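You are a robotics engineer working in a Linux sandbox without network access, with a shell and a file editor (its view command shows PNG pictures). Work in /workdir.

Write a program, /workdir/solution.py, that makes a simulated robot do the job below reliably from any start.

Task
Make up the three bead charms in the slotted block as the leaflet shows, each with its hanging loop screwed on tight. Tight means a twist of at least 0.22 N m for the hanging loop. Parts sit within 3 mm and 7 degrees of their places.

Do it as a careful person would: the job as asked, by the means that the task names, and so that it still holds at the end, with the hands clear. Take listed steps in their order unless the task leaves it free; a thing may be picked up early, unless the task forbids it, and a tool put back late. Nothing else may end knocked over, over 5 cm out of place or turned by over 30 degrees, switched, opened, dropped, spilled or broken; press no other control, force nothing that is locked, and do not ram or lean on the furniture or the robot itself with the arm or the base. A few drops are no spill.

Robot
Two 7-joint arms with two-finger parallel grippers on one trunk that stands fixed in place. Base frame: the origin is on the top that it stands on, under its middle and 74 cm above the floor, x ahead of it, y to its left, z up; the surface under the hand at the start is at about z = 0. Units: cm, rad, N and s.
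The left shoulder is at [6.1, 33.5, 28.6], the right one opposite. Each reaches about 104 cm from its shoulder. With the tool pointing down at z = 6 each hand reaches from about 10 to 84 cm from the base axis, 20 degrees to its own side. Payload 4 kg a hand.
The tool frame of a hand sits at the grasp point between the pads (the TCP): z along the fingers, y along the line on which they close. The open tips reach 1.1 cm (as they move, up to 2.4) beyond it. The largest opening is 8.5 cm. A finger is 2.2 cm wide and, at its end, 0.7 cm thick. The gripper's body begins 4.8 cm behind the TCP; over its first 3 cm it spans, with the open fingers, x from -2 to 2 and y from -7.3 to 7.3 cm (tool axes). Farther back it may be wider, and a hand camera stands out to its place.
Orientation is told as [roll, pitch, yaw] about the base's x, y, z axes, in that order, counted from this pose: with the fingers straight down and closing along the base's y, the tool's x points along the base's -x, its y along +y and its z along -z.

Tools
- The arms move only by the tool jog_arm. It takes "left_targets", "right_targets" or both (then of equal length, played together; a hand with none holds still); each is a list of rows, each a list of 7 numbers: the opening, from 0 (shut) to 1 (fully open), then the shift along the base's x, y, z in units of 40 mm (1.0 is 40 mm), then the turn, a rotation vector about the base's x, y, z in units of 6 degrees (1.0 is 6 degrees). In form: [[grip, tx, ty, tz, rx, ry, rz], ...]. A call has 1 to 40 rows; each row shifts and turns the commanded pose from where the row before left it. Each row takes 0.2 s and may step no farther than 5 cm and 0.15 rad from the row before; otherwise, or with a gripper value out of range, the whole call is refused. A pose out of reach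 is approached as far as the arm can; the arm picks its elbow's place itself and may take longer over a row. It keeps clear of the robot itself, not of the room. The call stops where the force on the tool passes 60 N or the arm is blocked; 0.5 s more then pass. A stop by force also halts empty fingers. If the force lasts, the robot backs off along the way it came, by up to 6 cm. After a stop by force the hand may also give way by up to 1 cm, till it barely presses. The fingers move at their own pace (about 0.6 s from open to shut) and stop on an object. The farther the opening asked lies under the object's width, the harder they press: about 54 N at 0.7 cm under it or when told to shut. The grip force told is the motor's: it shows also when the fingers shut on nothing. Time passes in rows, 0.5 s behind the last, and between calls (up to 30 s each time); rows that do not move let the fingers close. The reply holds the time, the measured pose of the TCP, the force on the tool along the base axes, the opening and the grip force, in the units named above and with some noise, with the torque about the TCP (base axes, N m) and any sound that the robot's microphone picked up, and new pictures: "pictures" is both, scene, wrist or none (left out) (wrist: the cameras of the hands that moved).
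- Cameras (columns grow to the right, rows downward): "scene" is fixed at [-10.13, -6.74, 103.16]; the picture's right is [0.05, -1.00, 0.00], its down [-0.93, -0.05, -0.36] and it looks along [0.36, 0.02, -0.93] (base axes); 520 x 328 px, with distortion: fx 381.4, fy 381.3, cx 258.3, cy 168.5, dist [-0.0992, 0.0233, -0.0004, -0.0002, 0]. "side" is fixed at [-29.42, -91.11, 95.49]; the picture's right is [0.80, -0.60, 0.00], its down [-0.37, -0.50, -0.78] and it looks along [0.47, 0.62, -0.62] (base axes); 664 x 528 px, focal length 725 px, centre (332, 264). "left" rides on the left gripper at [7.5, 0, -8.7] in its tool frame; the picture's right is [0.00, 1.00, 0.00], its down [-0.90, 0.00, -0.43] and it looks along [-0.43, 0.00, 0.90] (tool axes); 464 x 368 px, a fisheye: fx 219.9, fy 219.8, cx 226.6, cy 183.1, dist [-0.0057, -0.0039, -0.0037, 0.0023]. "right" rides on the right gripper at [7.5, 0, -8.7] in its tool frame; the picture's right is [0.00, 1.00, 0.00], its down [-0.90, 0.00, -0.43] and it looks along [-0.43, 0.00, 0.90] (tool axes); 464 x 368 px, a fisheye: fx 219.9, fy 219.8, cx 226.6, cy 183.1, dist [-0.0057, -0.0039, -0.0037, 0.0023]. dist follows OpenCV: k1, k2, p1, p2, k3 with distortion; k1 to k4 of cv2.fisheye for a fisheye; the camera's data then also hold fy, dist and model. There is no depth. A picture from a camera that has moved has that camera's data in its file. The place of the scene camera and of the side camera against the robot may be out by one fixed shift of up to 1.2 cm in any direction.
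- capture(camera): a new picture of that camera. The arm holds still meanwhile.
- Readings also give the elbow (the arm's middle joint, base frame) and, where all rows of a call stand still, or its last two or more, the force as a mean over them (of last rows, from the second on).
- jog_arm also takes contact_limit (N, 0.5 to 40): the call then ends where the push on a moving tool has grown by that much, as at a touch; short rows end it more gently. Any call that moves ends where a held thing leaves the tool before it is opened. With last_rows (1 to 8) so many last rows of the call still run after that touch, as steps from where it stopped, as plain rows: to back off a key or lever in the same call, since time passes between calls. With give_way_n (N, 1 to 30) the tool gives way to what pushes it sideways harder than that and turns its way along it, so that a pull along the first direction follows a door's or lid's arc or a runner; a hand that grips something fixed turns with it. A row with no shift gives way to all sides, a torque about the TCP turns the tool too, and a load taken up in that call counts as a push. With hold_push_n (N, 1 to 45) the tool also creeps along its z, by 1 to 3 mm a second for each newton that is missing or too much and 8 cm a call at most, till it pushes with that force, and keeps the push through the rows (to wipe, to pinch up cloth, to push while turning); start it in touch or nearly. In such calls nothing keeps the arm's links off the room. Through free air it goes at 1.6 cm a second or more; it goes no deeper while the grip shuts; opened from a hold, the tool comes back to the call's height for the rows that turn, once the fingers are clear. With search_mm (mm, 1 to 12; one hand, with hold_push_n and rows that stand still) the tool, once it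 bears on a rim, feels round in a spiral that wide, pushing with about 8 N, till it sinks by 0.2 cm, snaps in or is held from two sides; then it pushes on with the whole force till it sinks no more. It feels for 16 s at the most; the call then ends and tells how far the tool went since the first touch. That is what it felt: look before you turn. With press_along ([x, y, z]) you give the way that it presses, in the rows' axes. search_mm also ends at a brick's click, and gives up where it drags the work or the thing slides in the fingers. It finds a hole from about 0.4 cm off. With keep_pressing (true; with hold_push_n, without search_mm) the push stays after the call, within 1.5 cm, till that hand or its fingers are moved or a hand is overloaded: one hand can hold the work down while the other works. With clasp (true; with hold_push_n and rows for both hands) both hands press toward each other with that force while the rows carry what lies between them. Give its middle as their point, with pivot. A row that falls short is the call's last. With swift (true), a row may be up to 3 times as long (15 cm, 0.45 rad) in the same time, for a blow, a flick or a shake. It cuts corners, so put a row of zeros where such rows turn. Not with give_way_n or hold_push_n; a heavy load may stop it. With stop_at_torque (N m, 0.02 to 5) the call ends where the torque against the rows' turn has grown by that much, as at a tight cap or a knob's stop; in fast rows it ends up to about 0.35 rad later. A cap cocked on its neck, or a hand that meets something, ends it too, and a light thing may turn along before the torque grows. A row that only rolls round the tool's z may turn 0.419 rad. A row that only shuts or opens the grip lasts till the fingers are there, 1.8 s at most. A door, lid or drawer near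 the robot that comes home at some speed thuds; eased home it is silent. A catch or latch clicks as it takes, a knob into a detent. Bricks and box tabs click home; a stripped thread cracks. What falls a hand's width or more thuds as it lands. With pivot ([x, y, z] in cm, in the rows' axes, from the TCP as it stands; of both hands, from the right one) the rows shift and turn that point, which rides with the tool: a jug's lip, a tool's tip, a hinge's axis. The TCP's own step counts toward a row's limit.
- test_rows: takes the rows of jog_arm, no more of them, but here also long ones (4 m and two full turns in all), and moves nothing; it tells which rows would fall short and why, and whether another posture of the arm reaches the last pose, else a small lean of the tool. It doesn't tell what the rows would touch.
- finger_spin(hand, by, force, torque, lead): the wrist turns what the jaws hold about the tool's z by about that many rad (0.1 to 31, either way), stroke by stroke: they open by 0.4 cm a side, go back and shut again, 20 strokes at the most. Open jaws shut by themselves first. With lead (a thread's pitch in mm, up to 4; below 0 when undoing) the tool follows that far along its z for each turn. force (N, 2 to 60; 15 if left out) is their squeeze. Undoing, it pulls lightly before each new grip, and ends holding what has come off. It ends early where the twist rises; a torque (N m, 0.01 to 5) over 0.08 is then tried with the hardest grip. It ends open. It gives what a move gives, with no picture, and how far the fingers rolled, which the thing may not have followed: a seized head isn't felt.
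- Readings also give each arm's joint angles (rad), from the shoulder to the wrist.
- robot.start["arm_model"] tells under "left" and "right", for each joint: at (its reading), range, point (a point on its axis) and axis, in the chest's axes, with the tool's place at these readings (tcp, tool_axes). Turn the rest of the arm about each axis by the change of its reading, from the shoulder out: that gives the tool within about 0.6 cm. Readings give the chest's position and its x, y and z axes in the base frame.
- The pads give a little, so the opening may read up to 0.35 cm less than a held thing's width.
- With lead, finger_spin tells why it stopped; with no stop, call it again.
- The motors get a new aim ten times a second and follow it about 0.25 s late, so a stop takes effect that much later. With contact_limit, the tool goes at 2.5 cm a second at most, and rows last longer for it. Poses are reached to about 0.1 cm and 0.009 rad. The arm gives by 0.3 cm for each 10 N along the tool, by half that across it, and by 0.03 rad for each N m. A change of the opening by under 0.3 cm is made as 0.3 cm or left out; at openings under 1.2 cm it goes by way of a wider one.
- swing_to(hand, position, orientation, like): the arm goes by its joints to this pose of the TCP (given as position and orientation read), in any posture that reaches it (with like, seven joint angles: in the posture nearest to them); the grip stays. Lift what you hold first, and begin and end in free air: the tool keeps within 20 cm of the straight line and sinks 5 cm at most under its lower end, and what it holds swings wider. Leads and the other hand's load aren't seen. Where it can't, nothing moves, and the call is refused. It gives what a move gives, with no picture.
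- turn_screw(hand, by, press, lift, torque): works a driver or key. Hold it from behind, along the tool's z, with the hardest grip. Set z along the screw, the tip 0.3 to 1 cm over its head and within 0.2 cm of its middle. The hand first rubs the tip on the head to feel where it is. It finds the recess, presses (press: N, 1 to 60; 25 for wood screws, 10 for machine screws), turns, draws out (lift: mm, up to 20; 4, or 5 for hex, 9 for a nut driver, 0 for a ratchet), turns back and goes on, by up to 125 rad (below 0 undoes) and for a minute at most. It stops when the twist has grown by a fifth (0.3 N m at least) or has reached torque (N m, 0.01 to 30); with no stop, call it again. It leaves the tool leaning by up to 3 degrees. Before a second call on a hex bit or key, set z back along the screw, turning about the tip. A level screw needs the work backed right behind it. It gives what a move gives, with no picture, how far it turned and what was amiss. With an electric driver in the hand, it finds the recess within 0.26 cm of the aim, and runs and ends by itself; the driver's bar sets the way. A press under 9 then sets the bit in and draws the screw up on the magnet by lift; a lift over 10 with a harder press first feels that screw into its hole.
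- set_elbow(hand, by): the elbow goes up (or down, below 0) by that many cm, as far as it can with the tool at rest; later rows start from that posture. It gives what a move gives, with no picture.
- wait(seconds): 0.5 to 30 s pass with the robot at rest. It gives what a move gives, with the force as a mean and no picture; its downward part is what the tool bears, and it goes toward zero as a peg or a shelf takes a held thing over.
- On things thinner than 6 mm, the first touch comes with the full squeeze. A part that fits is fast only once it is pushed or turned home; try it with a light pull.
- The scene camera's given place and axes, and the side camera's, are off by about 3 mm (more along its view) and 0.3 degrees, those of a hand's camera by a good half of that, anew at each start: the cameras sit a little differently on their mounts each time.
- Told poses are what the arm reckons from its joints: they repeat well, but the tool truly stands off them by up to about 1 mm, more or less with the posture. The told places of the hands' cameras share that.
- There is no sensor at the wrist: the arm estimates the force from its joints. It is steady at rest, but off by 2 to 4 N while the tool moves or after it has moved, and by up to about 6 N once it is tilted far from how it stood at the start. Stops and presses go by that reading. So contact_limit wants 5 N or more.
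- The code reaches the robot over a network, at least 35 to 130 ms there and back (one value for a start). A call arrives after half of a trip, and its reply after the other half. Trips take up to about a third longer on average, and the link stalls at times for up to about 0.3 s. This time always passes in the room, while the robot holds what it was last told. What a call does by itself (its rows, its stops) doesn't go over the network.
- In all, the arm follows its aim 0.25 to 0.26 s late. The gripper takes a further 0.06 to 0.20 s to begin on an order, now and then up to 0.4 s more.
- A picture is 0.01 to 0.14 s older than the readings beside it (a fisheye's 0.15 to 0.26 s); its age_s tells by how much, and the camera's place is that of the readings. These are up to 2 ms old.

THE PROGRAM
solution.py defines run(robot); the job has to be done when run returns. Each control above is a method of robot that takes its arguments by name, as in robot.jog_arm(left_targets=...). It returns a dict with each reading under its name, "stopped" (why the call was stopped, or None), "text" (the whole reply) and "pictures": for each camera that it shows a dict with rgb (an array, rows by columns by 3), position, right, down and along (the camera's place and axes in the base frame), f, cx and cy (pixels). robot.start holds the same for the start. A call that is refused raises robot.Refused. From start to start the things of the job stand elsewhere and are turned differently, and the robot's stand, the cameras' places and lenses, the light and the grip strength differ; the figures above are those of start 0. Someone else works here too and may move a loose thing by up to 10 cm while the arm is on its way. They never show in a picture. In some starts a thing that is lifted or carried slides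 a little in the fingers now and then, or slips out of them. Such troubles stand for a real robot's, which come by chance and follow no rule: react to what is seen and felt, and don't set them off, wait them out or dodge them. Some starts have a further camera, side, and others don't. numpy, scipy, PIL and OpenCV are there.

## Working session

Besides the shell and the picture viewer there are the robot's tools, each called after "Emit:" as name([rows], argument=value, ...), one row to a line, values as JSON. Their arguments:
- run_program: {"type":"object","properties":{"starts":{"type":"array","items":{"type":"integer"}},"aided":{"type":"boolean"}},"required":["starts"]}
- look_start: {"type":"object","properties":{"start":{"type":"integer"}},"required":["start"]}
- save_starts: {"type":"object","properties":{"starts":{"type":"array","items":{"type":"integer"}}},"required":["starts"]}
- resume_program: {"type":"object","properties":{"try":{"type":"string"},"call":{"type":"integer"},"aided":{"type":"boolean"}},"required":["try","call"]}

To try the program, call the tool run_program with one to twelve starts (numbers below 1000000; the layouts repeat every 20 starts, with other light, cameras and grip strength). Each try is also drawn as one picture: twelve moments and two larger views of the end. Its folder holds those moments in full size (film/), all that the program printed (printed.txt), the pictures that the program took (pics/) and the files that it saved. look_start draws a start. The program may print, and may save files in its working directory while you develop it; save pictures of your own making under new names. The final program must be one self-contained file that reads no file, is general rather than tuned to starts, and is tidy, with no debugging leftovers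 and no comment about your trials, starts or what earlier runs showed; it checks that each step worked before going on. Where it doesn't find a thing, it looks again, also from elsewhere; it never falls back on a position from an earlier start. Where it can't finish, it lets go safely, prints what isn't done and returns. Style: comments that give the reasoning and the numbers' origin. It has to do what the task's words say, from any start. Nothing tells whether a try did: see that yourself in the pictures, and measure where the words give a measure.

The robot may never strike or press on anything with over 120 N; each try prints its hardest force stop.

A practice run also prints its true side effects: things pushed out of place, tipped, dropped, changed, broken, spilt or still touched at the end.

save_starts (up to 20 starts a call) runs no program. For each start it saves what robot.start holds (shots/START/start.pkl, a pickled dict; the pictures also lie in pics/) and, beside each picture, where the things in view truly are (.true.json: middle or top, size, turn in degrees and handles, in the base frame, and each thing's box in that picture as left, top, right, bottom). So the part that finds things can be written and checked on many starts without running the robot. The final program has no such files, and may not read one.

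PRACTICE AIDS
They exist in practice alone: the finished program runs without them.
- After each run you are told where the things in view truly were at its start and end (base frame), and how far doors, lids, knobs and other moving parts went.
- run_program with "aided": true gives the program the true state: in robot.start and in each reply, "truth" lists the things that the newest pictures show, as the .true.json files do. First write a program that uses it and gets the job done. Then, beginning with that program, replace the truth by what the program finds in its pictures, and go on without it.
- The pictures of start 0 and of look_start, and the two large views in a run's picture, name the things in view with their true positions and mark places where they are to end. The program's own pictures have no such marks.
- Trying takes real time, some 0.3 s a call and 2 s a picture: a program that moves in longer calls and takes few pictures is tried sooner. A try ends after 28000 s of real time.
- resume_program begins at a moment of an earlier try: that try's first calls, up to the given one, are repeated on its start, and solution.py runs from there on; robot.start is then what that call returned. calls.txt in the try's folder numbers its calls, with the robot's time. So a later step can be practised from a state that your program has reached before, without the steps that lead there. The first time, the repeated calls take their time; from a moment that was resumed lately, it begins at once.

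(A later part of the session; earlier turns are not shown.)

View /workdir/v/a.png

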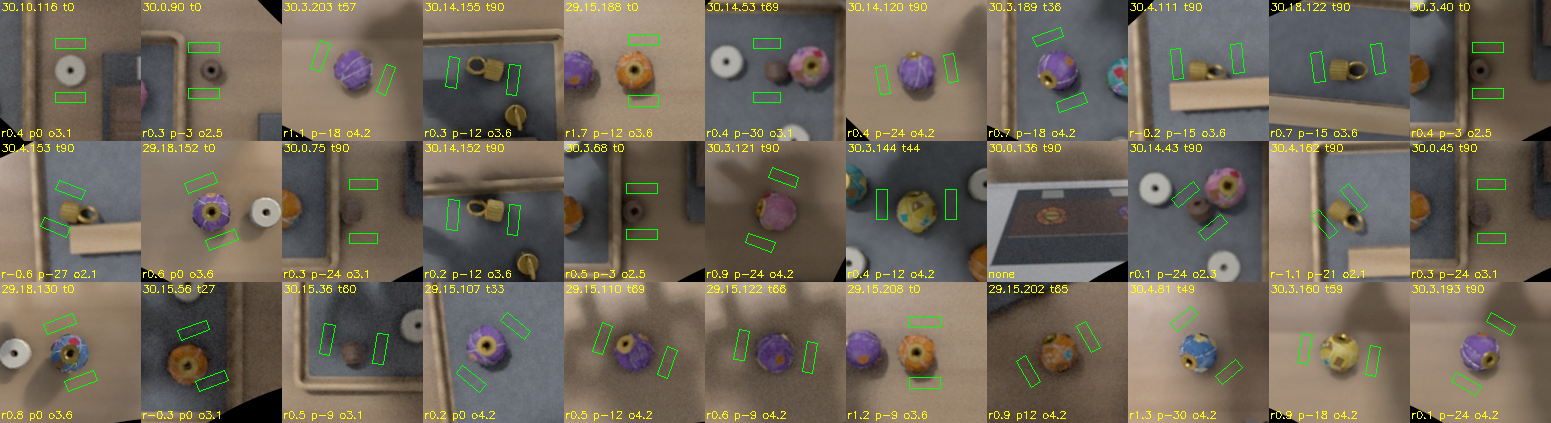

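Emit:
run_program(starts=[0,3,4,10,15,18,1,2,7,8], aided=true)

```text
start 0: the program ran to its end; ended at 3006 s after 1460 calls; force stops 0; side effects: charm loop is still touched; picture: runs/031_start0/film.png
truly, at the start (base frame, cm): charm bar middle [32.0, 32.3, 2.2], turned -89.0 degrees; dark wooden bead middle [26.7, -22.6, 1.2], turned 160.0 degrees; confetti bead middle [21.2, -17.8, 1.8], turned -180.0 degrees; spacer disc middle [32.2, -27.4, 1.0], turned -160.0 degrees; confetti bead middle [21.2, -32.2, 1.8], turned -140.0 degrees; charm bar middle [32.0, 26.4, 2.2], turned -89.0 degrees; dark wooden bead middle [21.2, -27.4, 1.2], turned -150.0 degrees; confetti bead middle [32.2, -22.6, 1.8], turned -130.0 degrees; spacer disc middle [26.7, -17.8, 1.0], turned -110.0 degrees; confetti bead middle [26.7, -32.2, 1.8], turned -90.0 degrees; charm bar middle [32.1, 20.6, 2.2], turned -89.0 degrees; dark wooden bead middle [32.2, -32.2, 1.2], turned -100.0 degrees; confetti bead middle [26.7, -27.4, 1.8], turned -80.0 degrees; spacer disc middle [21.2, -22.6, 1.0], turned -60.0 degrees; confetti bead middle [32.2, -17.8, 1.8], turned -40.0 degrees; hanging loop middle [23.3, 32.1, 1.9], turned -64.0 degrees
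truly, at the end (base frame, cm): charm bar middle [27.7, 7.6, 6.3], turned -90.0 degrees; dark wooden bead middle [27.7, 7.6, 4.5], turned -77.0 degrees; confetti bead middle [8.9, -27.1, 1.4], turned 134.0 degrees; spacer disc middle [32.2, -27.4, 1.0], turned -160.0 degrees; confetti bead middle [21.2, -32.2, 1.8], turned -140.0 degrees; charm bar middle [27.7, 1.0, 6.3], turned -90.0 degrees; dark wooden bead middle [27.7, 1.0, 4.5], turned 117.0 degrees; confetti bead middle [27.7, 1.0, 6.4], turned -120.0 degrees; spacer disc middle [27.7, 1.0, 8.1], turned -87.0 degrees; confetti bead middle [27.7, 1.0, 9.8], turned -129.0 degrees; charm bar middle [27.7, -5.4, 6.3], turned -90.0 degrees; dark wooden bead middle [27.7, -5.5, 4.5], turned -106.0 degrees; confetti bead middle [27.8, -5.4, 6.4], turned -52.0 degrees; spacer disc middle [27.7, -5.5, 8.1], turned -50.0 degrees; confetti bead middle [27.7, -5.5, 9.8], turned -50.0 degrees; hanging loop middle [23.3, 32.1, 1.9], turned -64.0 degrees
dark1:2/118s dark2:3/163s pink1:1/574sFAIL teal3:1/142s spacer3:1/140s purple2:2/126s loop2:15/1172sX
                                  ^^^^^^^^^^^^^^^^^^^^^^^^^^^^^^^^^^^^^^^^^^^^^^^^^^^
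  File "solution.py", line 1700, in take
    if NOW[0]>LIMIT[0]: LIMIT[0]=1e9; raise RuntimeError('dev time cap')
                                      ^^^^^^^^^^^^^^^^^^^^^^^^^^^^^^^^^^
RuntimeError: dev time cap

sim 3005.7 real 3470 views 175 0 []

start 3: the program ran to its end; ended at 1855 s after 1136 calls; force stops 0; side effects: none; picture: runs/031_start3/film.png
truly, at the start (base frame, cm): charm bar middle [39.4, 32.9, 2.2], turned -90.0 degrees; dark wooden bead middle [36.7, -22.6, 1.2], turned 160.0 degrees; confetti bead middle [31.2, -17.8, 1.8], turned -180.0 degrees; spacer disc middle [42.2, -27.4, 1.0], turned -160.0 degrees; confetti bead middle [30.9, -40.3, 1.3], turned 60.0 degrees; charm bar middle [39.4, 27.0, 2.2], turned -90.0 degrees; dark wooden bead middle [31.2, -27.4, 1.2], turned -150.0 degrees; confetti bead middle [42.2, -22.6, 1.8], turned -130.0 degrees; spacer disc middle [36.7, -17.8, 1.0], turned -110.0 degrees; confetti bead middle [36.7, -32.2, 1.8], turned -90.0 degrees; charm bar middle [39.4, 21.2, 2.2], turned -90.0 degrees; dark wooden bead middle [42.2, -32.2, 1.2], turned -100.0 degrees; confetti bead middle [36.7, -27.4, 1.8], turned -80.0 degrees; spacer disc middle [31.2, -22.6, 1.0], turned -60.0 degrees; confetti bead middle [42.2, -17.8, 1.8], turned -40.0 degrees; hanging loop middle [30.7, 32.8, 1.9], turned -65.0 degrees
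truly, at the end (base frame, cm): charm bar middle [37.7, 7.6, 6.3], turned -90.0 degrees; dark wooden bead middle [37.8, 7.6, 4.5], turned -77.0 degrees; confetti bead middle [37.7, 7.6, 6.4], turned 173.0 degrees; spacer disc middle [37.7, -5.5, 8.1], turned -178.0 degrees; confetti bead middle [37.7, 7.7, 9.8], turned 125.0 degrees; charm bar middle [37.7, 1.0, 6.3], turned -90.0 degrees; dark wooden bead middle [37.7, 1.0, 4.5], turned -122.0 degrees; confetti bead middle [37.7, 1.0, 6.4], turned -27.0 degrees; spacer disc middle [37.7, 1.0, 8.1], turned -108.0 degrees; confetti bead middle [37.7, 1.0, 9.8], turned -96.0 degrees; charm bar middle [37.7, -5.4, 6.3], turned -90.0 degrees; dark wooden bead middle [37.8, -5.4, 4.5], turned -41.0 degrees; confetti bead middle [37.7, -5.5, 6.4], turned 118.0 degrees; spacer disc middle [37.7, 7.6, 8.1], turned -30.0 degrees; confetti bead middle [37.7, -5.5, 9.8], turned -81.0 degrees; hanging loop middle [37.7, 1.0, 13.0], turned -90.0 degrees
dark1:3/241s dark3:2/85s teal3:5/175s spacer3:2/92s blue1:2/132s purple2:1/86s loop1:2/132s loop3:1/172s
sim 1854.9 real 2304 views 133 0 []

start 4: the program ran to its end; ended at 2288 s after 1215 calls; force stops 0; side effects: none; picture: runs/031_start4/film.png
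truly, at the start (base frame, cm): charm bar middle [29.7, 44.0, 2.2], turned -87.0 degrees; dark wooden bead middle [26.7, -12.6, 1.2], turned 160.0 degrees; confetti bead middle [21.2, -7.8, 1.8], turned -180.0 degrees; spacer disc middle [32.2, -17.4, 1.0], turned -160.0 degrees; confetti bead middle [22.3, -33.8, 1.3], turned 161.0 degrees; charm bar middle [30.1, 38.2, 2.2], turned -87.0 degrees; dark wooden bead middle [22.8, -16.7, 1.2], turned 169.0 degrees; confetti bead middle [32.2, -12.6, 1.8], turned -130.0 degrees; spacer disc middle [26.7, -7.8, 1.0], turned -110.0 degrees; confetti bead middle [26.7, -22.2, 1.8], turned -90.0 degrees; charm bar middle [30.4, 32.4, 2.2], turned -87.0 degrees; dark wooden bead middle [32.2, -22.2, 1.2], turned -100.0 degrees; confetti bead middle [26.7, -17.4, 1.8], turned -80.0 degrees; spacer disc middle [21.2, -12.6, 1.0], turned -60.0 degrees; confetti bead middle [32.2, -7.8, 1.8], turned -40.0 degrees; hanging loop middle [21.1, 43.5, 1.9], turned -62.0 degrees
truly, at the end (base frame, cm): charm bar middle [27.7, 11.1, 6.3], turned -90.0 degrees; dark wooden bead middle [27.7, 17.5, 4.5], turned 168.0 degrees; confetti bead middle [27.7, 17.6, 6.4], turned -170.0 degrees; spacer disc middle [27.7, 4.6, 8.1], turned -152.0 degrees; confetti bead middle [27.7, 17.6, 9.8], turned 83.0 degrees; charm bar middle [27.7, 17.5, 6.3], turned -89.0 degrees; dark wooden bead middle [27.8, 11.1, 4.5], turned 165.0 degrees; confetti bead middle [27.8, 11.1, 6.4], turned -119.0 degrees; spacer disc middle [27.7, 11.0, 8.1], turned -68.0 degrees; confetti bead middle [27.7, 11.0, 9.8], turned -108.0 degrees; charm bar middle [27.7, 4.6, 6.3], turned -89.0 degrees; dark wooden bead middle [27.7, 4.6, 4.5], turned -75.0 degrees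; confetti bead middle [27.7, 4.6, 6.4], turned 18.0 degrees; spacer disc middle [27.7, 17.6, 8.1], turned -41.0 degrees; confetti bead middle [27.7, 4.5, 9.8], turned -42.0 degrees; hanging loop middle [27.7, 4.6, 13.0], turned 90.0 degrees
bar1:2/158s dark1:1/88s dark3:1/99s teal3:2/158s spacer2:2/98s blue1:3/224s loop2:8/608s
sim 2288.1 real 2691 views 134 0 []

start 10: the program ran to its end; ended at 1928 s after 1030 calls; force stops 0; side effects: none; picture: runs/031_start10/film.png
truly, at the start (base frame, cm): charm bar middle [35.4, 22.1, 2.2], turned -88.0 degrees; dark wooden bead middle [31.7, -32.6, 1.2], turned 160.0 degrees; confetti bead middle [26.2, -27.8, 1.8], turned -180.0 degrees; spacer disc middle [37.2, -37.4, 1.0], turned -160.0 degrees; confetti bead middle [26.2, -42.2, 1.8], turned -140.0 degrees; charm bar middle [35.5, 16.2, 2.2], turned -88.0 degrees; dark wooden bead middle [26.2, -37.4, 1.2], turned -150.0 degrees; confetti bead middle [37.2, -32.6, 1.8], turned -130.0 degrees; spacer disc middle [31.7, -27.8, 1.0], turned -110.0 degrees; confetti bead middle [31.7, -42.2, 1.8], turned -90.0 degrees; charm bar middle [35.7, 10.4, 2.2], turned -88.0 degrees; dark wooden bead middle [37.2, -42.2, 1.2], turned -100.0 degrees; confetti bead middle [31.7, -37.4, 1.8], turned -80.0 degrees; spacer disc middle [26.2, -32.6, 1.0], turned -60.0 degrees; confetti bead middle [37.2, -27.8, 1.8], turned -40.0 degrees; hanging loop middle [26.7, 21.8, 1.9], turned -63.0 degrees
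truly, at the end (base frame, cm): charm bar middle [32.7, -2.5, 6.3], turned -90.0 degrees; dark wooden bead middle [32.6, -2.6, 4.5], turned -148.0 degrees; confetti bead middle [32.6, -2.5, 6.4], turned 45.0 degrees; spacer disc middle [37.2, -37.4, 1.0], turned -160.0 degrees; confetti bead middle [32.6, -2.5, 9.8], turned -72.0 degrees; charm bar middle [32.7, -9.0, 6.3], turned -90.0 degrees; dark wooden bead middle [32.7, -9.1, 4.5], turned 175.0 degrees; confetti bead middle [32.7, -9.1, 6.4], turned -141.0 degrees; spacer disc middle [32.7, -9.0, 8.1], turned -120.0 degrees; confetti bead middle [32.7, -9.1, 9.8], turned 9.0 degrees; charm bar middle [27.6, -18.1, 1.2], turned 64.0 degrees; dark wooden bead middle [37.2, -42.2, 1.2], turned -100.0 degrees; confetti bead middle [31.7, -37.4, 1.8], turned -80.0 degrees; spacer disc middle [32.6, -2.5, 8.1], turned -16.0 degrees; confetti bead middle [37.2, -27.8, 1.8], turned -40.0 degrees; hanging loop middle [32.7, -9.1, 13.0], turned -90.0 degrees
bar3:3/606sFAIL pink1:4/341s spacer1:4/168s blue1:1/103s
Not done: charm 3 from its part 1 (bar) on, as it was not found
sim 1927.9 real 2151 views 134 0 []

start 15: the program ran to its end; ended at 3002 s after 1575 calls; force stops 0; side effects: none; picture: runs/031_start15/film.png
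truly, at the start (base frame, cm): charm bar middle [36.6, 34.8, 2.2], turned -87.0 degrees; dark wooden bead middle [31.7, -22.6, 1.2], turned 160.0 degrees; confetti bead middle [26.2, -17.8, 1.8], turned -180.0 degrees; spacer disc middle [37.2, -27.4, 1.0], turned -160.0 degrees; confetti bead middle [27.0, -32.2, 1.8], turned -4.0 degrees; charm bar middle [36.8, 28.9, 2.2], turned -87.0 degrees; dark wooden bead middle [24.0, -43.0, 0.7], turned 129.0 degrees; confetti bead middle [37.2, -22.6, 1.8], turned -130.0 degrees; spacer disc middle [31.7, -17.8, 1.0], turned -110.0 degrees; confetti bead middle [31.7, -32.2, 1.8], turned -90.0 degrees; charm bar middle [37.1, 23.1, 2.2], turned -87.0 degrees; dark wooden bead middle [37.2, -32.2, 1.2], turned -100.0 degrees; confetti bead middle [31.7, -27.4, 1.8], turned -80.0 degrees; spacer disc middle [26.2, -22.6, 1.0], turned -60.0 degrees; confetti bead middle [37.2, -17.8, 1.8], turned -40.0 degrees; hanging loop middle [27.9, 34.3, 1.9], turned -62.0 degrees
truly, at the end (base frame, cm): charm bar middle [32.7, 1.0, 6.3], turned -89.0 degrees; dark wooden bead middle [32.7, 7.6, 4.5], turned -176.0 degrees; confetti bead middle [32.6, 7.4, 6.4], turned -171.0 degrees; spacer disc middle [32.7, -5.5, 8.1], turned -160.0 degrees; confetti bead middle [32.7, 7.6, 9.8], turned 98.0 degrees; charm bar middle [32.7, 7.5, 6.3], turned -90.0 degrees; dark wooden bead middle [32.7, -5.5, 4.5], turned -94.0 degrees; confetti bead middle [32.6, 0.9, 6.4], turned -115.0 degrees; spacer disc middle [32.6, 1.0, 8.1], turned 81.0 degrees; confetti bead middle [32.6, 0.9, 9.8], turned -99.0 degrees; charm bar middle [32.7, -5.4, 6.3], turned -90.0 degrees; dark wooden bead middle [32.7, 1.0, 4.5], turned 165.0 degrees;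 confetti bead middle [32.7, -5.4, 6.4], turned -39.0 degrees; spacer disc middle [32.6, 7.5, 8.1], turned -30.0 degrees; confetti bead middle [32.7, -5.4, 9.8], turned -51.0 degrees; hanging loop middle [32.7, 0.9, 13.0], turned -90.0 degrees
bar1:2/131s dark1:2/97s dark2:2/224s dark3:4/440s yellow2:4/368s spacer2:2/91s blue1:4/274s loop1:1/135s loop2:4/318s loop3:4/310sX
(self.robot.jog_arm(**{self.side + '_targets': targets}, pictures='none', **options))
  File "solution.py", line 1700, in take
    if NOW[0]>LIMIT[0]: LIMIT[0]=1e9; raise RuntimeError('dev time cap')
                                      ^^^^^^^^^^^^^^^^^^^^^^^^^^^^^^^^^^
RuntimeError: dev time cap

sim 3002.1 real 3358 views 181 0 []

start 18: the program ran to its end; ended at 3047 s after 1556 calls; force stops 0; side effects: none; picture: runs/031_start18/film.png
truly, at the start (base frame, cm): charm bar middle [31.4, 31.8, 2.2], turned -95.0 degrees; dark wooden bead middle [26.7, -22.6, 1.2], turned 160.0 degrees; confetti bead middle [21.2, -17.8, 1.8], turned -180.0 degrees; spacer disc middle [32.2, -27.4, 1.0], turned -160.0 degrees; confetti bead middle [21.2, -32.2, 1.8], turned -140.0 degrees; charm bar middle [30.8, 25.9, 2.2], turned -95.0 degrees; dark wooden bead middle [22.7, -39.7, 0.7], turned 10.0 degrees; confetti bead middle [32.2, -22.6, 1.8], turned -130.0 degrees; spacer disc middle [26.7, -17.8, 1.0], turned -110.0 degrees; confetti bead middle [26.7, -32.2, 1.8], turned -90.0 degrees; charm bar middle [30.3, 20.1, 2.2], turned -95.0 degrees; dark wooden bead middle [32.2, -32.2, 1.2], turned -100.0 degrees; confetti bead middle [26.7, -27.4, 1.8], turned -80.0 degrees; spacer disc middle [21.2, -22.6, 1.0], turned -60.0 degrees; confetti bead middle [32.2, -17.8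, 1.8], turned -40.0 degrees; hanging loop middle [22.7, 32.5, 1.9], turned -70.0 degrees
truly, at the end (base frame, cm): charm bar middle [27.7, 7.5, 6.3], turned -90.0 degrees; dark wooden bead middle [27.8, 7.4, 4.5], turned -174.0 degrees; confetti bead middle [27.7, 7.4, 6.4], turned -170.0 degrees; spacer disc middle [27.7, -5.5, 8.1], turned -160.0 degrees; confetti bead middle [27.8, 7.5, 9.8], turned -38.0 degrees; charm bar middle [27.7, 1.1, 6.3], turned -90.0 degrees; dark wooden bead middle [27.7, -5.5, 4.5], turned 3.0 degrees; confetti bead middle [27.7, 1.0, 6.4], turned -103.0 degrees; spacer disc middle [27.7, 1.0, 8.1], turned -100.0 degrees; confetti bead middle [27.7, 1.0, 9.8], turned 20.0 degrees; charm bar middle [27.7, -5.5, 6.3], turned -90.0 degrees; dark wooden bead middle [27.8, 1.1, 4.5], turned -107.0 degrees; confetti bead middle [27.7, -5.4, 6.4], turned -50.0 degrees; spacer disc middle [27.7, 7.5, 8.1], turned -29.0 degrees; confetti bead middle [27.7, -5.5, 9.8], turned -51.0 degrees; hanging loop middle [56.0, 22.0, 0.7], turned 71.0 degrees
bar3:3/200s yellow2:1/121s loop1:1/153s loop2:19/1515sX
(self.robot.jog_arm(**{self.side + '_targets': targets}, pictures='none', **options))
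  File "solution.py", line 1700, in take
    if NOW[0]>LIMIT[0]: LIMIT[0]=1e9; raise RuntimeError('dev time cap')
                                      ^^^^^^^^^^^^^^^^^^^^^^^^^^^^^^^^^^
RuntimeError: dev time cap

sim 3046.7 real 3724 views 166 0 []

start 1: the program ran to its end; ended at 1676 s after 886 calls; force stops 0; side effects: none; picture: runs/031_start1/film.png
truly, at the start (base frame, cm): charm bar middle [34.7, 21.4, 2.2], turned -85.0 degrees; dark wooden bead middle [31.7, -32.6, 1.2], turned 160.0 degrees; confetti bead middle [26.2, -27.8, 1.8], turned -180.0 degrees; spacer disc middle [37.2, -37.4, 1.0], turned -160.0 degrees; confetti bead middle [26.2, -42.2, 1.8], turned -140.0 degrees; charm bar middle [35.2, 15.6, 2.2], turned -85.0 degrees; dark wooden bead middle [26.2, -37.4, 1.2], turned -150.0 degrees; confetti bead middle [37.2, -32.6, 1.8], turned -130.0 degrees; spacer disc middle [31.7, -27.8, 1.0], turned -110.0 degrees; confetti bead middle [31.7, -42.2, 1.8], turned -90.0 degrees; charm bar middle [35.7, 9.7, 2.2], turned -85.0 degrees; dark wooden bead middle [37.2, -42.2, 1.2], turned -100.0 degrees; confetti bead middle [31.7, -37.4, 1.8], turned -80.0 degrees; spacer disc middle [26.2, -32.6, 1.0], turned -60.0 degrees; confetti bead middle [37.2, -27.8, 1.8], turned -40.0 degrees; hanging loop middle [26.1, 20.6, 1.9], turned -60.0 degrees
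truly, at the end (base frame, cm): charm bar middle [35.7, 3.4, 0.7], turned 179.0 degrees; dark wooden bead middle [32.7, -2.5, 4.5], turned -147.0 degrees; confetti bead middle [32.7, -2.5, 6.4], turned -169.0 degrees; spacer disc middle [37.2, -37.4, 1.0], turned -160.0 degrees; confetti bead middle [32.7, -2.5, 9.8], turned -42.0 degrees; charm bar middle [32.7, -9.0, 6.3], turned 90.0 degrees; dark wooden bead middle [32.7, -9.1, 4.5], turned 173.0 degrees; confetti bead middle [32.7, -9.1, 6.4], turned -142.0 degrees; spacer disc middle [32.8, -9.1, 8.1], turned -123.0 degrees; confetti bead middle [32.7, -9.0, 9.8], turned -94.0 degrees; charm bar middle [32.7, -2.5, 6.3], turned -90.0 degrees; dark wooden bead middle [37.2, -42.2, 1.2], turned -100.0 degrees; confetti bead middle [31.7, -37.4, 1.8], turned -80.0 degrees; spacer disc middle [32.7, -2.5, 8.1], turned -10.0 degrees; confetti bead middle [37.2, -27.8, 1.8], turned -40.0 degrees; hanging loop middle [32.7, -9.1, 13.0], turned -90.0 degrees
bar1:3/182s bar2:3/180s bar3:1/390sFAIL purple2:3/185s
Not done: charm 3 from its part 1 (bar) on, as it was not found
sim 1676.3 real 1917 views 117 0 []

start 2: the program ran to its end; ended at 2109 s after 1228 calls; force stops 0; side effects: none; picture: runs/031_start2/film.png
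truly, at the start (base frame, cm): charm bar middle [39.6, 30.9, 2.2], turned -90.0 degrees; dark wooden bead middle [36.7, -22.6, 1.2], turned 160.0 degrees; confetti bead middle [31.2, -17.8, 1.8], turned -180.0 degrees; spacer disc middle [42.2, -27.4, 1.0], turned -160.0 degrees; confetti bead middle [31.2, -32.2, 1.8], turned -140.0 degrees; charm bar middle [39.6, 25.1, 2.2], turned -90.0 degrees; dark wooden bead middle [32.9, -26.3, 1.2], turned 16.0 degrees; confetti bead middle [42.2, -22.6, 1.8], turned -130.0 degrees; spacer disc middle [36.7, -17.8, 1.0], turned -110.0 degrees; confetti bead middle [36.7, -32.2, 1.8], turned -90.0 degrees; charm bar middle [39.6, 19.2, 2.2], turned -90.0 degrees; dark wooden bead middle [42.2, -32.2, 1.2], turned -100.0 degrees; confetti bead middle [36.7, -27.4, 1.8], turned -80.0 degrees; spacer disc middle [31.2, -22.6, 1.0], turned -60.0 degrees; confetti bead middle [42.2, -17.8, 1.8], turned -40.0 degrees; hanging loop middle [30.9, 30.9, 1.9], turned -65.0 degrees
truly, at the end (base frame, cm): charm bar middle [37.7, 7.5, 6.3], turned -90.0 degrees; dark wooden bead middle [37.6, 7.5, 4.5], turned -165.0 degrees; confetti bead middle [37.6, 7.5, 6.4], turned 147.0 degrees; spacer disc middle [37.7, -5.5, 8.1], turned -170.0 degrees; confetti bead middle [37.7, 7.6, 9.8], turned -156.0 degrees; charm bar middle [37.7, 0.9, 6.3], turned -89.0 degrees; dark wooden bead middle [37.6, 0.9, 4.5], turned -80.0 degrees; confetti bead middle [37.6, 1.0, 6.4], turned -109.0 degrees; spacer disc middle [37.6, 0.9, 8.1], turned -111.0 degrees; confetti bead middle [37.6, 0.9, 9.8], turned -8.0 degrees; charm bar middle [37.7, -5.5, 6.3], turned -90.0 degrees; dark wooden bead middle [37.7, -5.5, 4.5], turned 39.0 degrees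; confetti bead middle [37.8, -5.4, 6.4], turned -59.0 degrees; spacer disc middle [37.6, 7.6, 8.1], turned -27.0 degrees; confetti bead middle [37.7, -5.4, 9.8], turned 22.0 degrees; hanging loop middle [37.7, 0.9, 13.0], turned -90.0 degrees
dark2:2/105s dark3:1/100s pink1:1/105s yellow2:3/174s spacer1:1/101s blue1:4/260s purple2:3/195s orange3:2/152s loop3:3/218s
sim 2109.4 real 2651 views 129 0 []

start 7: the program ran to its end; ended at 2852 s after 1377 calls; force stops 0; side effects: none; picture: runs/031_start7/film.png
truly, at the start (base frame, cm): charm bar middle [30.5, 32.1, 2.2], turned -90.0 degrees; dark wooden bead middle [26.7, -22.6, 1.2], turned 160.0 degrees; confetti bead middle [21.2, -17.8, 1.8], turned -180.0 degrees; spacer disc middle [32.2, -27.4, 1.0], turned -160.0 degrees; confetti bead middle [21.2, -32.2, 1.8], turned -140.0 degrees; charm bar middle [30.5, 26.2, 2.2], turned -90.0 degrees; dark wooden bead middle [21.2, -27.4, 1.2], turned -150.0 degrees; confetti bead middle [32.2, -22.6, 1.8], turned -130.0 degrees; spacer disc middle [26.7, -17.8, 1.0], turned -110.0 degrees; confetti bead middle [26.7, -32.2, 1.8], turned -90.0 degrees; charm bar middle [30.5, 20.4, 2.2], turned -90.0 degrees; dark wooden bead middle [32.2, -32.2, 1.2], turned -100.0 degrees; confetti bead middle [26.7, -27.4, 1.8], turned -80.0 degrees; spacer disc middle [21.2, -22.6, 1.0], turned -60.0 degrees; confetti bead middle [32.2, -17.8, 1.8], turned -40.0 degrees; hanging loop middle [21.8, 32.0, 1.9], turned -65.0 degrees
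truly, at the end (base frame, cm): charm bar middle [27.7, 7.6, 6.3], turned -90.0 degrees; dark wooden bead middle [27.7, 7.6, 4.5], turned -175.0 degrees; confetti bead middle [26.8, -3.2, 3.9], turned -86.0 degrees; spacer disc middle [32.2, -27.4, 1.0], turned -160.0 degrees; confetti bead middle [21.2, -32.2, 1.8], turned -140.0 degrees; charm bar middle [27.6, 1.1, 6.3], turned -90.0 degrees; dark wooden bead middle [27.6, 1.1, 4.5], turned -116.0 degrees; confetti bead middle [27.6, 1.1, 6.4], turned -120.0 degrees; spacer disc middle [27.7, -5.4, 8.1], turned -110.0 degrees; confetti bead middle [27.6, 1.1, 9.8], turned 24.0 degrees; charm bar middle [27.7, -5.5, 6.3], turned -90.0 degrees; dark wooden bead middle [27.7, -5.5, 4.5], turned -106.0 degrees; confetti bead middle [27.6, -5.5, 6.4], turned -50.0 degrees; spacer disc middle [27.6, 1.1, 8.1], turned -26.0 degrees; confetti bead middle [27.7, -5.5, 9.8], turned -51.0 degrees; hanging loop middle [27.7, -5.6, 13.0], turned -90.0 degrees
bar1:1/132s pink1:7/1160sFAIL loop3:7/606s
Not done: charm 1 from its part 3 (pink) on, as it was not found
sim 2851.9 real 2975 views 198 0 []

start 8: the program ran to its end; ended at 1997 s after 1069 calls; force stops 0; side effects: none; picture: runs/031_start8/film.png
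truly, at the start (base frame, cm): charm bar middle [29.7, 40.6, 2.2], turned -91.0 degrees; dark wooden bead middle [27.6, -12.5, 1.2], turned 148.0 degrees; confetti bead middle [23.2, -6.6, 1.8], turned 168.0 degrees; spacer disc middle [31.9, -18.4, 1.0], turned -172.0 degrees; confetti bead middle [20.2, -20.7, 1.8], turned -152.0 degrees; charm bar middle [29.6, 34.8, 2.2], turned -91.0 degrees; dark wooden bead middle [21.2, -26.7, 0.7], turned 131.0 degrees; confetti bead middle [33.0, -13.7, 1.8], turned -142.0 degrees; spacer disc middle [28.6, -7.8, 1.0], turned -122.0 degrees; confetti bead middle [25.5, -21.9, 1.8], turned -102.0 degrees; charm bar middle [29.5, 28.9, 2.2], turned -91.0 degrees; dark wooden bead middle [30.9, -23.0, 1.2], turned -112.0 degrees; confetti bead middle [26.6, -17.2, 1.8], turned -92.0 degrees; spacer disc middle [22.2, -11.3, 1.0], turned -72.0 degrees; confetti bead middle [34.0, -9.0, 1.8], turned -52.0 degrees; hanging loop middle [21.0, 40.7, 1.9], turned -66.0 degrees
truly, at the end (base frame, cm): charm bar middle [27.7, 17.4, 6.3], turned -89.0 degrees; dark wooden bead middle [27.7, 17.4, 4.5], turned 171.0 degrees; confetti bead middle [27.6, 17.4, 6.4], turned 169.0 degrees; spacer disc middle [27.6, 4.5, 8.1], turned -152.0 degrees; confetti bead middle [27.6, 17.4, 9.8], turned -152.0 degrees; charm bar middle [27.7, 10.9, 6.3], turned -90.0 degrees; dark wooden bead middle [27.6, 4.5, 4.5], turned 37.0 degrees; confetti bead middle [27.7, 11.0, 6.4], turned -132.0 degrees; spacer disc middle [27.6, 11.0, 8.1], turned -110.0 degrees; confetti bead middle [27.6, 11.0, 9.8], turned -97.0 degrees; charm bar middle [27.7, 4.6, 6.3], turned -90.0 degrees; dark wooden bead middle [27.6, 10.9, 4.5], turned -106.0 degrees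; confetti bead middle [27.7, 4.6, 6.4], turned -72.0 degrees; spacer disc middle [27.7, 17.4, 8.1], turned -52.0 degrees; confetti bead middle [27.6, 4.6, 9.8], turned -42.0 degrees; hanging loop middle [27.7, 11.0, 13.0], turned 90.0 degrees
dark1:1/93s dark2:1/110s purple2:1/125s loop1:6/445s loop3:3/244s
sim 1997.2 real 2486 views 119 0 []
```

```bash
cd /workdir; cat > b2.sh <<'E'
#!/bin/bash
# b2.sh run from-regex count : very compact log
awk "/$2/,0" runs/$1/log.txt | grep -E '=====|DROP|found|let go|!!!|SLID|SWEPT| grip |REFUSED|leant' | grep -v 'on purpose\|put down upright' | sed -E 's/ q\[[^]]*\] F\[[^]]*\]//; s/_stress_add\///; s/(add_loop|thread_bead|stand_bar)\///; s/true-est \[[^]]*\]//; s/array//; s/np.float64//; s/  +/ /g; s/^\[[0-9]+s v([0-9]+)\]/\1/; s/([0-9])\.[0-9]+ /\1 /g; s/\. / /g; s/[()'"'"']//g; s/\[ /[/g' | head -${3:-40} | cut -c1-${4:-100}
E
chmod +x b2.sh; ./b2.sh 031_start18 '===== loop2' 36
```

```text
91 ===== loop2 1821r
94 found loop <[22 32 1.25] z[0.0, 0.0, 1.0] h-254> tilt 0 yaw -70.0
94 grip [106., -27., 0.], open, 2.3, room, 0.4, floor, 0.5, w, 0.4
94 DROP loop2 [26 9 20 ] 25
97 found loop <[19 17 1.21] z[1.0, -0.0, 0.0] h-0> tilt 90 yaw 89.0
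97 grip [80., -12., 0.], open, 3.3000000000000003, room, -0.9, floor, 0.5, w, 2.7
97 SWEPT l [19 16 4.11] [-60 9 0.] o0.0
97 !!! Setback fetch it has to be pushed clear first
100 found loop <[20 17 1.19] z[1.0, -0.05, 0.0] h-3> tilt 90 yaw 85.0
100 grip [82., -12., -0.], open, 3.3000000000000003, room, -0.3, floor, 0.5, w, 2.7
101 SLID hanging loop [-0 0 0.01] tilt 89 yaw 62 at [55.2, 23.2, 0.8] l [54 22 2.62] [60 -27 -0.] o2
101 let go l [54 22 6.69] [60 -27 -0.] o3.64
104 found loop <[54 23 0.92] z[0.84, -0.54, 0.0] h-33> tilt 90 yaw 62.0
104 grip [132., 0., 0.], open, 2.9, room, 7.0, floor, 0.0, w, 1.4
105 let go l [53 23 6.29] [150 54 0.] o2.36
108 found loop <[56 22 0.73] z[0.9, -0.44, 0.0] h-26> tilt 90 yaw 61.0
108 grip [169., 21., 0.], open, 2.9, room, 7.0, floor, 0.0, w, 1.4
109 let go l [53 23 6.31] [150 54 -0.] o2.36
112 found loop <[55 23 0.75] z[0.84, -0.55, 0.0] h-33> tilt 90 yaw 57.0
112 grip [132., 12., 0.], open, 2.9, room, 7.0, floor, 0.0, w, 1.4
113 let go l [53 23 6.35] [150 54 -0.] o2.4
116 found loop <[55 22 0.78] z[0.97, -0.25, 0.0] h-15> tilt 90 yaw 73.0
116 grip [175., 15., 0.], open, 2.9, room, 7.0, floor, 0.0, w, 1.4
117 let go l [53 23 6.31] [150 54 0.] o2.4
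120 found loop <[55 23 0 ] z[0.84, -0.54, 0.0] h-32> tilt 90 yaw 56.0
120 grip [133., 12., 0.], open, 2.9, room, 7.0, floor, 0.0, w, 1.4
121 let go l [53 23 6.53] [150 54 0.] o2.4
124 found loop <[55 22 0.76] z[0.96, -0.29, 0.0] h-17> tilt 90 yaw 71.0
124 grip [178., 15., 0.], open, 2.9, room, 7.0, floor, 0.0, w, 1.4
125 let go l [53 23 6.37] [150 54 0.] o2.4
128 found loop <[56 23 0.71] z[0.74, -0.67, 0.0] h-42> tilt 90 yaw 46.0
128 grip [123., 9., 0.], open, 2.9, room, 7.0, floor, 0.0, w, 1.4
129 let go l [53 23 6.26] [150 54 -0.] o2.4
132 found loop <[55 22 0.82] z[0.94, -0.35, 0.0] h-21> tilt 90 yaw 68.0
132 grip [169., 15., 0.], open, 2.9, room, 7.0, floor, 0.0, w, 1.4
133 let go l [53 23 6 ] [150 54 0.] o2.4
```

```bash
cd /workdir; for r in "031_start4 loop2 26" "031_start7 loop3 22" "031_start8 loop1 18" "031_start0 loop2 14"; do set -- $r; ./b2.sh $1 "===== $2" $3 | sed -E 's/found loop //; s/, (open|room|floor|w),/ /g; s/0000+[0-9]//; s/ tilt.*//' | cut -c1-70; done
```

```text
99 ===== loop2 1883r
102 <[21 31 1.21] z[0.0, 0.0, 1.0] h-1>
102 grip [179., -18., 0.]  2.3  1.3  0.5  0.4
102 !!! Slipped lift/rise/send it slipped out of the fingers
105 <[21 31 1.21] z[0.0, 0.0, 1.0] h4>
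105 grip [-176., -18., 0.]  2.3  1.4  0.5  0.4
105 DROP loop2 [24 23 20 ] 25
108 <[25 28 1.23] z[-0.89, 0.46, 0.0] h-207>
108 grip [-42., 12., 0.]  2.0999999999999996  -1.0  0.5  1.4
108 SWEPT l [24 30 3.51] [-120 -24 0.] o0.0
108 !!! Setback fetch it has to be pushed clear first
111 <[22 30 1.28] z[-0.88, 0.48, 0.0] h-209>
111 grip [151., -18., 0.]  2.0999999999999996  -1.1  0.5  1.4
111 !!! Setback fetch something is in the way of the fingers
114 <[23 30 1.29] z[-0.89, 0.46, 0.0] h-208>
114 grip [-108., -33., 0.]  3.6  -1.2  0.5  2.7
114 SWEPT l [23 31 3.96] [-135 -21 0.] o0.0
114 !!! Setback fetch it has to be pushed clear first
117 <[22 31 1.29] z[-0.85, 0.52, 0.0] h-211>
117 grip [-111., -33., 0.]  3.6  -1.02  0.5  2.7
118 let go l [53 32 6.51] [180 39 0.] o3.75
121 <[56 32 0.58] z[0.09, 1.0, 0.0] h85>
121 grip [-80., -27., 0.]  2.9  6.68  0.0  1.4
122 let go l [53 32 6.41] [-165 48 0.] o2.35
125 <[54 32 0.67] z[0.0, 0.0, 1.0] h-23>
125 grip [-28., -3., 0.]  2.3  7.0  0.0  0.4
170 ===== loop3 2377r
173 <[21 32 1.23] z[0.0, 0.0, 1.0] h-246>
173 grip [114., -27., 0.]  2.3  0.4  0.5  0.4
173 DROP loop3 [22 31 9 ] 20
176 <[24 34 1.39] z[0.39, -0.92, 0.0] h-67>
176 grip [108., -30., 0.]  2.0999999999999996  -0.6  0.5  1.4
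176 SWEPT l [23 32 4 ] [120 -24 0.] o0.0
176 !!! Setback fetch it has to be pushed clear first
179 <[24 34 1.37] z[0.34, -0.94, 0.0] h-70>
179 grip [105., -33., -0.]  2.0999999999999996  -0.6  0.5  1.4
179 !!! Setback fetch something is in the way of the fingers
182 <[24 34 1.34] z[0.34, -0.94, 0.0] h-70>
182 grip [110., -30., -0.]  2.0999999999999996  -0.6  0.5  1.4
182 SWEPT l [23 32 4.71] [120 -24 -0.] o0.0
182 !!! Setback fetch it has to be pushed clear first
185 <[24 34 1.31] z[0.34, -0.94, 0.0] h-70>
185 grip [105., -30., -0.]  2.0999999999999996  -0.6  0.5  1.4
185 !!! Setback fetch something is in the way of the fingers
188 <[24 34 1.29] z[0.34, -0.94, 0.0] h-70>
188 grip [-170., -15., 0.]  3.3  -0.7  0.5  2.7
188 SWEPT l [24 33 3.71] [135 -18 0.] o0.0
188 !!! Setback fetch it has to be pushed clear first
79 ===== loop1 1520r
82 <[20 34 1.21] z[0.0, 0.0, 1.0] h-221>
82 grip [139., -24., 0.]  2.3  0.4  0.5  0.4
82 DROP loop1 [25 22 20 ] 25
85 <[29 25 1.26] z[-0.94, 0.35, 0.0] h-200>
85 grip [-100., 12., 0.]  3.3  -0.4  0.5  2.7
85 !!! Setback fetch something is in the way of the fingers
88 <[29 25 1.32] z[-0.93, 0.36, 0.0] h-201>
88 grip [-101., 12., 0.]  3.3  -0.4  0.5  2.7
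88 !!! Setback fetch something is in the way of the fingers
91 <[29 25 1.34] z[-0.94, 0.35, 0.0] h-200>
91 grip [-100., 12., 0.]  3.3  -0.4  0.5  2.7
92 let go l [54 32 7.26] [-180 45 0.] o2.2
95 <[55 33 0.94] z[0.05, 1.0, 0.0] h87>
95 grip [-88., -21., 0.]  2.9  7.0  0.0  1.4
96 let go l [55 34 6.33] [90 54 0.] o2.36
99 <[55 33 0.73] z[0.0, 0.0, 1.0] h-216>
99 grip [-36., 0., 0.]  2.3  7.0  0.0  0.4
116 ===== loop2 2034r
119 <[23 26 1.24] z[0.0, 0.0, 1.0] h-217>
119 grip [143., -15., 0.]  2.3  0.4  0.5  0.4
119 DROP loop2 [23 26 9 ] 0
122 <[22 23 1.31] z[0.6, -0.8, 0.0] h-53>
122 grip [142., -21., 0.]  2.0999999999999996  -0.1  0.5  1.4
123 let go l [53 23 6 ] [150 54 -0.] o2.38
126 <[54 23 0 ] z[0.0, 0.0, 1.0] h-3>
126 grip [177., 21., 0.]  2.3  7.0  0.0  0.4
126 !!! Slipped lift/rise/send it slipped out of the fingers
129 <[56 24 0.76] z[1.0, -0.02, 0.0] h-1>
129 grip [179., 18., 0.]  2.9  7.0  0.0  1.4
130 let go l [53 23 6.34] [150 54 0.] o2.38
133 <[55 22 0.82] z[0.88, -0.48, 0.0] h-29>
```

```bash
cd /workdir; ls; wc -l src/*.py; cat mk.sh
```

```text
__pycache__
axes.pkl
axes.py
b2.sh
base.py
brief.sh
c1.py
cal013.pkl
col.pkl
dev.py
e1.py
e2.py
e3.py
e4.py
e5.py
e6.py
e7.py
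e8.py
e9.py
ed.py
edges.pkl
ends.py
ex
gr.py
gt.py
kin.py
lay.py
lib.py
mk.sh
mkres.py
newaxis.py
pd.py
pics
rolls.py
runs
shots
solution.py
src
src_030
src_old
start0
t.py
t1.py
t10.py
t11.py
t12.py
t13.py
t14.py
t15.py
t16.py
t17.py
t18.py
t19.py
t2.py
t20.py
t21.py
t22.py
t23.py
t24.py
t25.py
t26.py
t27.py
t28.py
t29.py
t3.py
t30.py
t31.py
t32.py
t33.py
t34.py
t35.py
t36.py
t37.py
t38.py
t39.py
t4.py
t40.py
t41.py
t42.py
t43.py
t44.py
t45.py
t46.py
t47.py
t48.py
t49.py
t5.py
t50.py
t51.out
t51.py
t52.py
t53.py
t54.py
t6.py
t7.py
t8.py
t9.py
v
x1.py
x2.py
x3.py
x4.py
  154 src/00_head.py
  137 src/10_view.py
   74 src/20_block.py
  182 src/30_brass.py
  147 src/40_beads.py
  181 src/50_arm.py
  189 src/60_bench.py
  373 src/65_fetch.py
  247 src/70_job.py
  111 src/90_dev.py
 1795 total
#!/bin/sh
# usage: mk.sh [final | extra files...]
cd /workdir
if [ "$1" = final ]; then cat src/[0-8]*.py > solution.py; else cat src/[0-9]*.py "$@" > solution.py; fi
python3 -m py_compile solution.py
```

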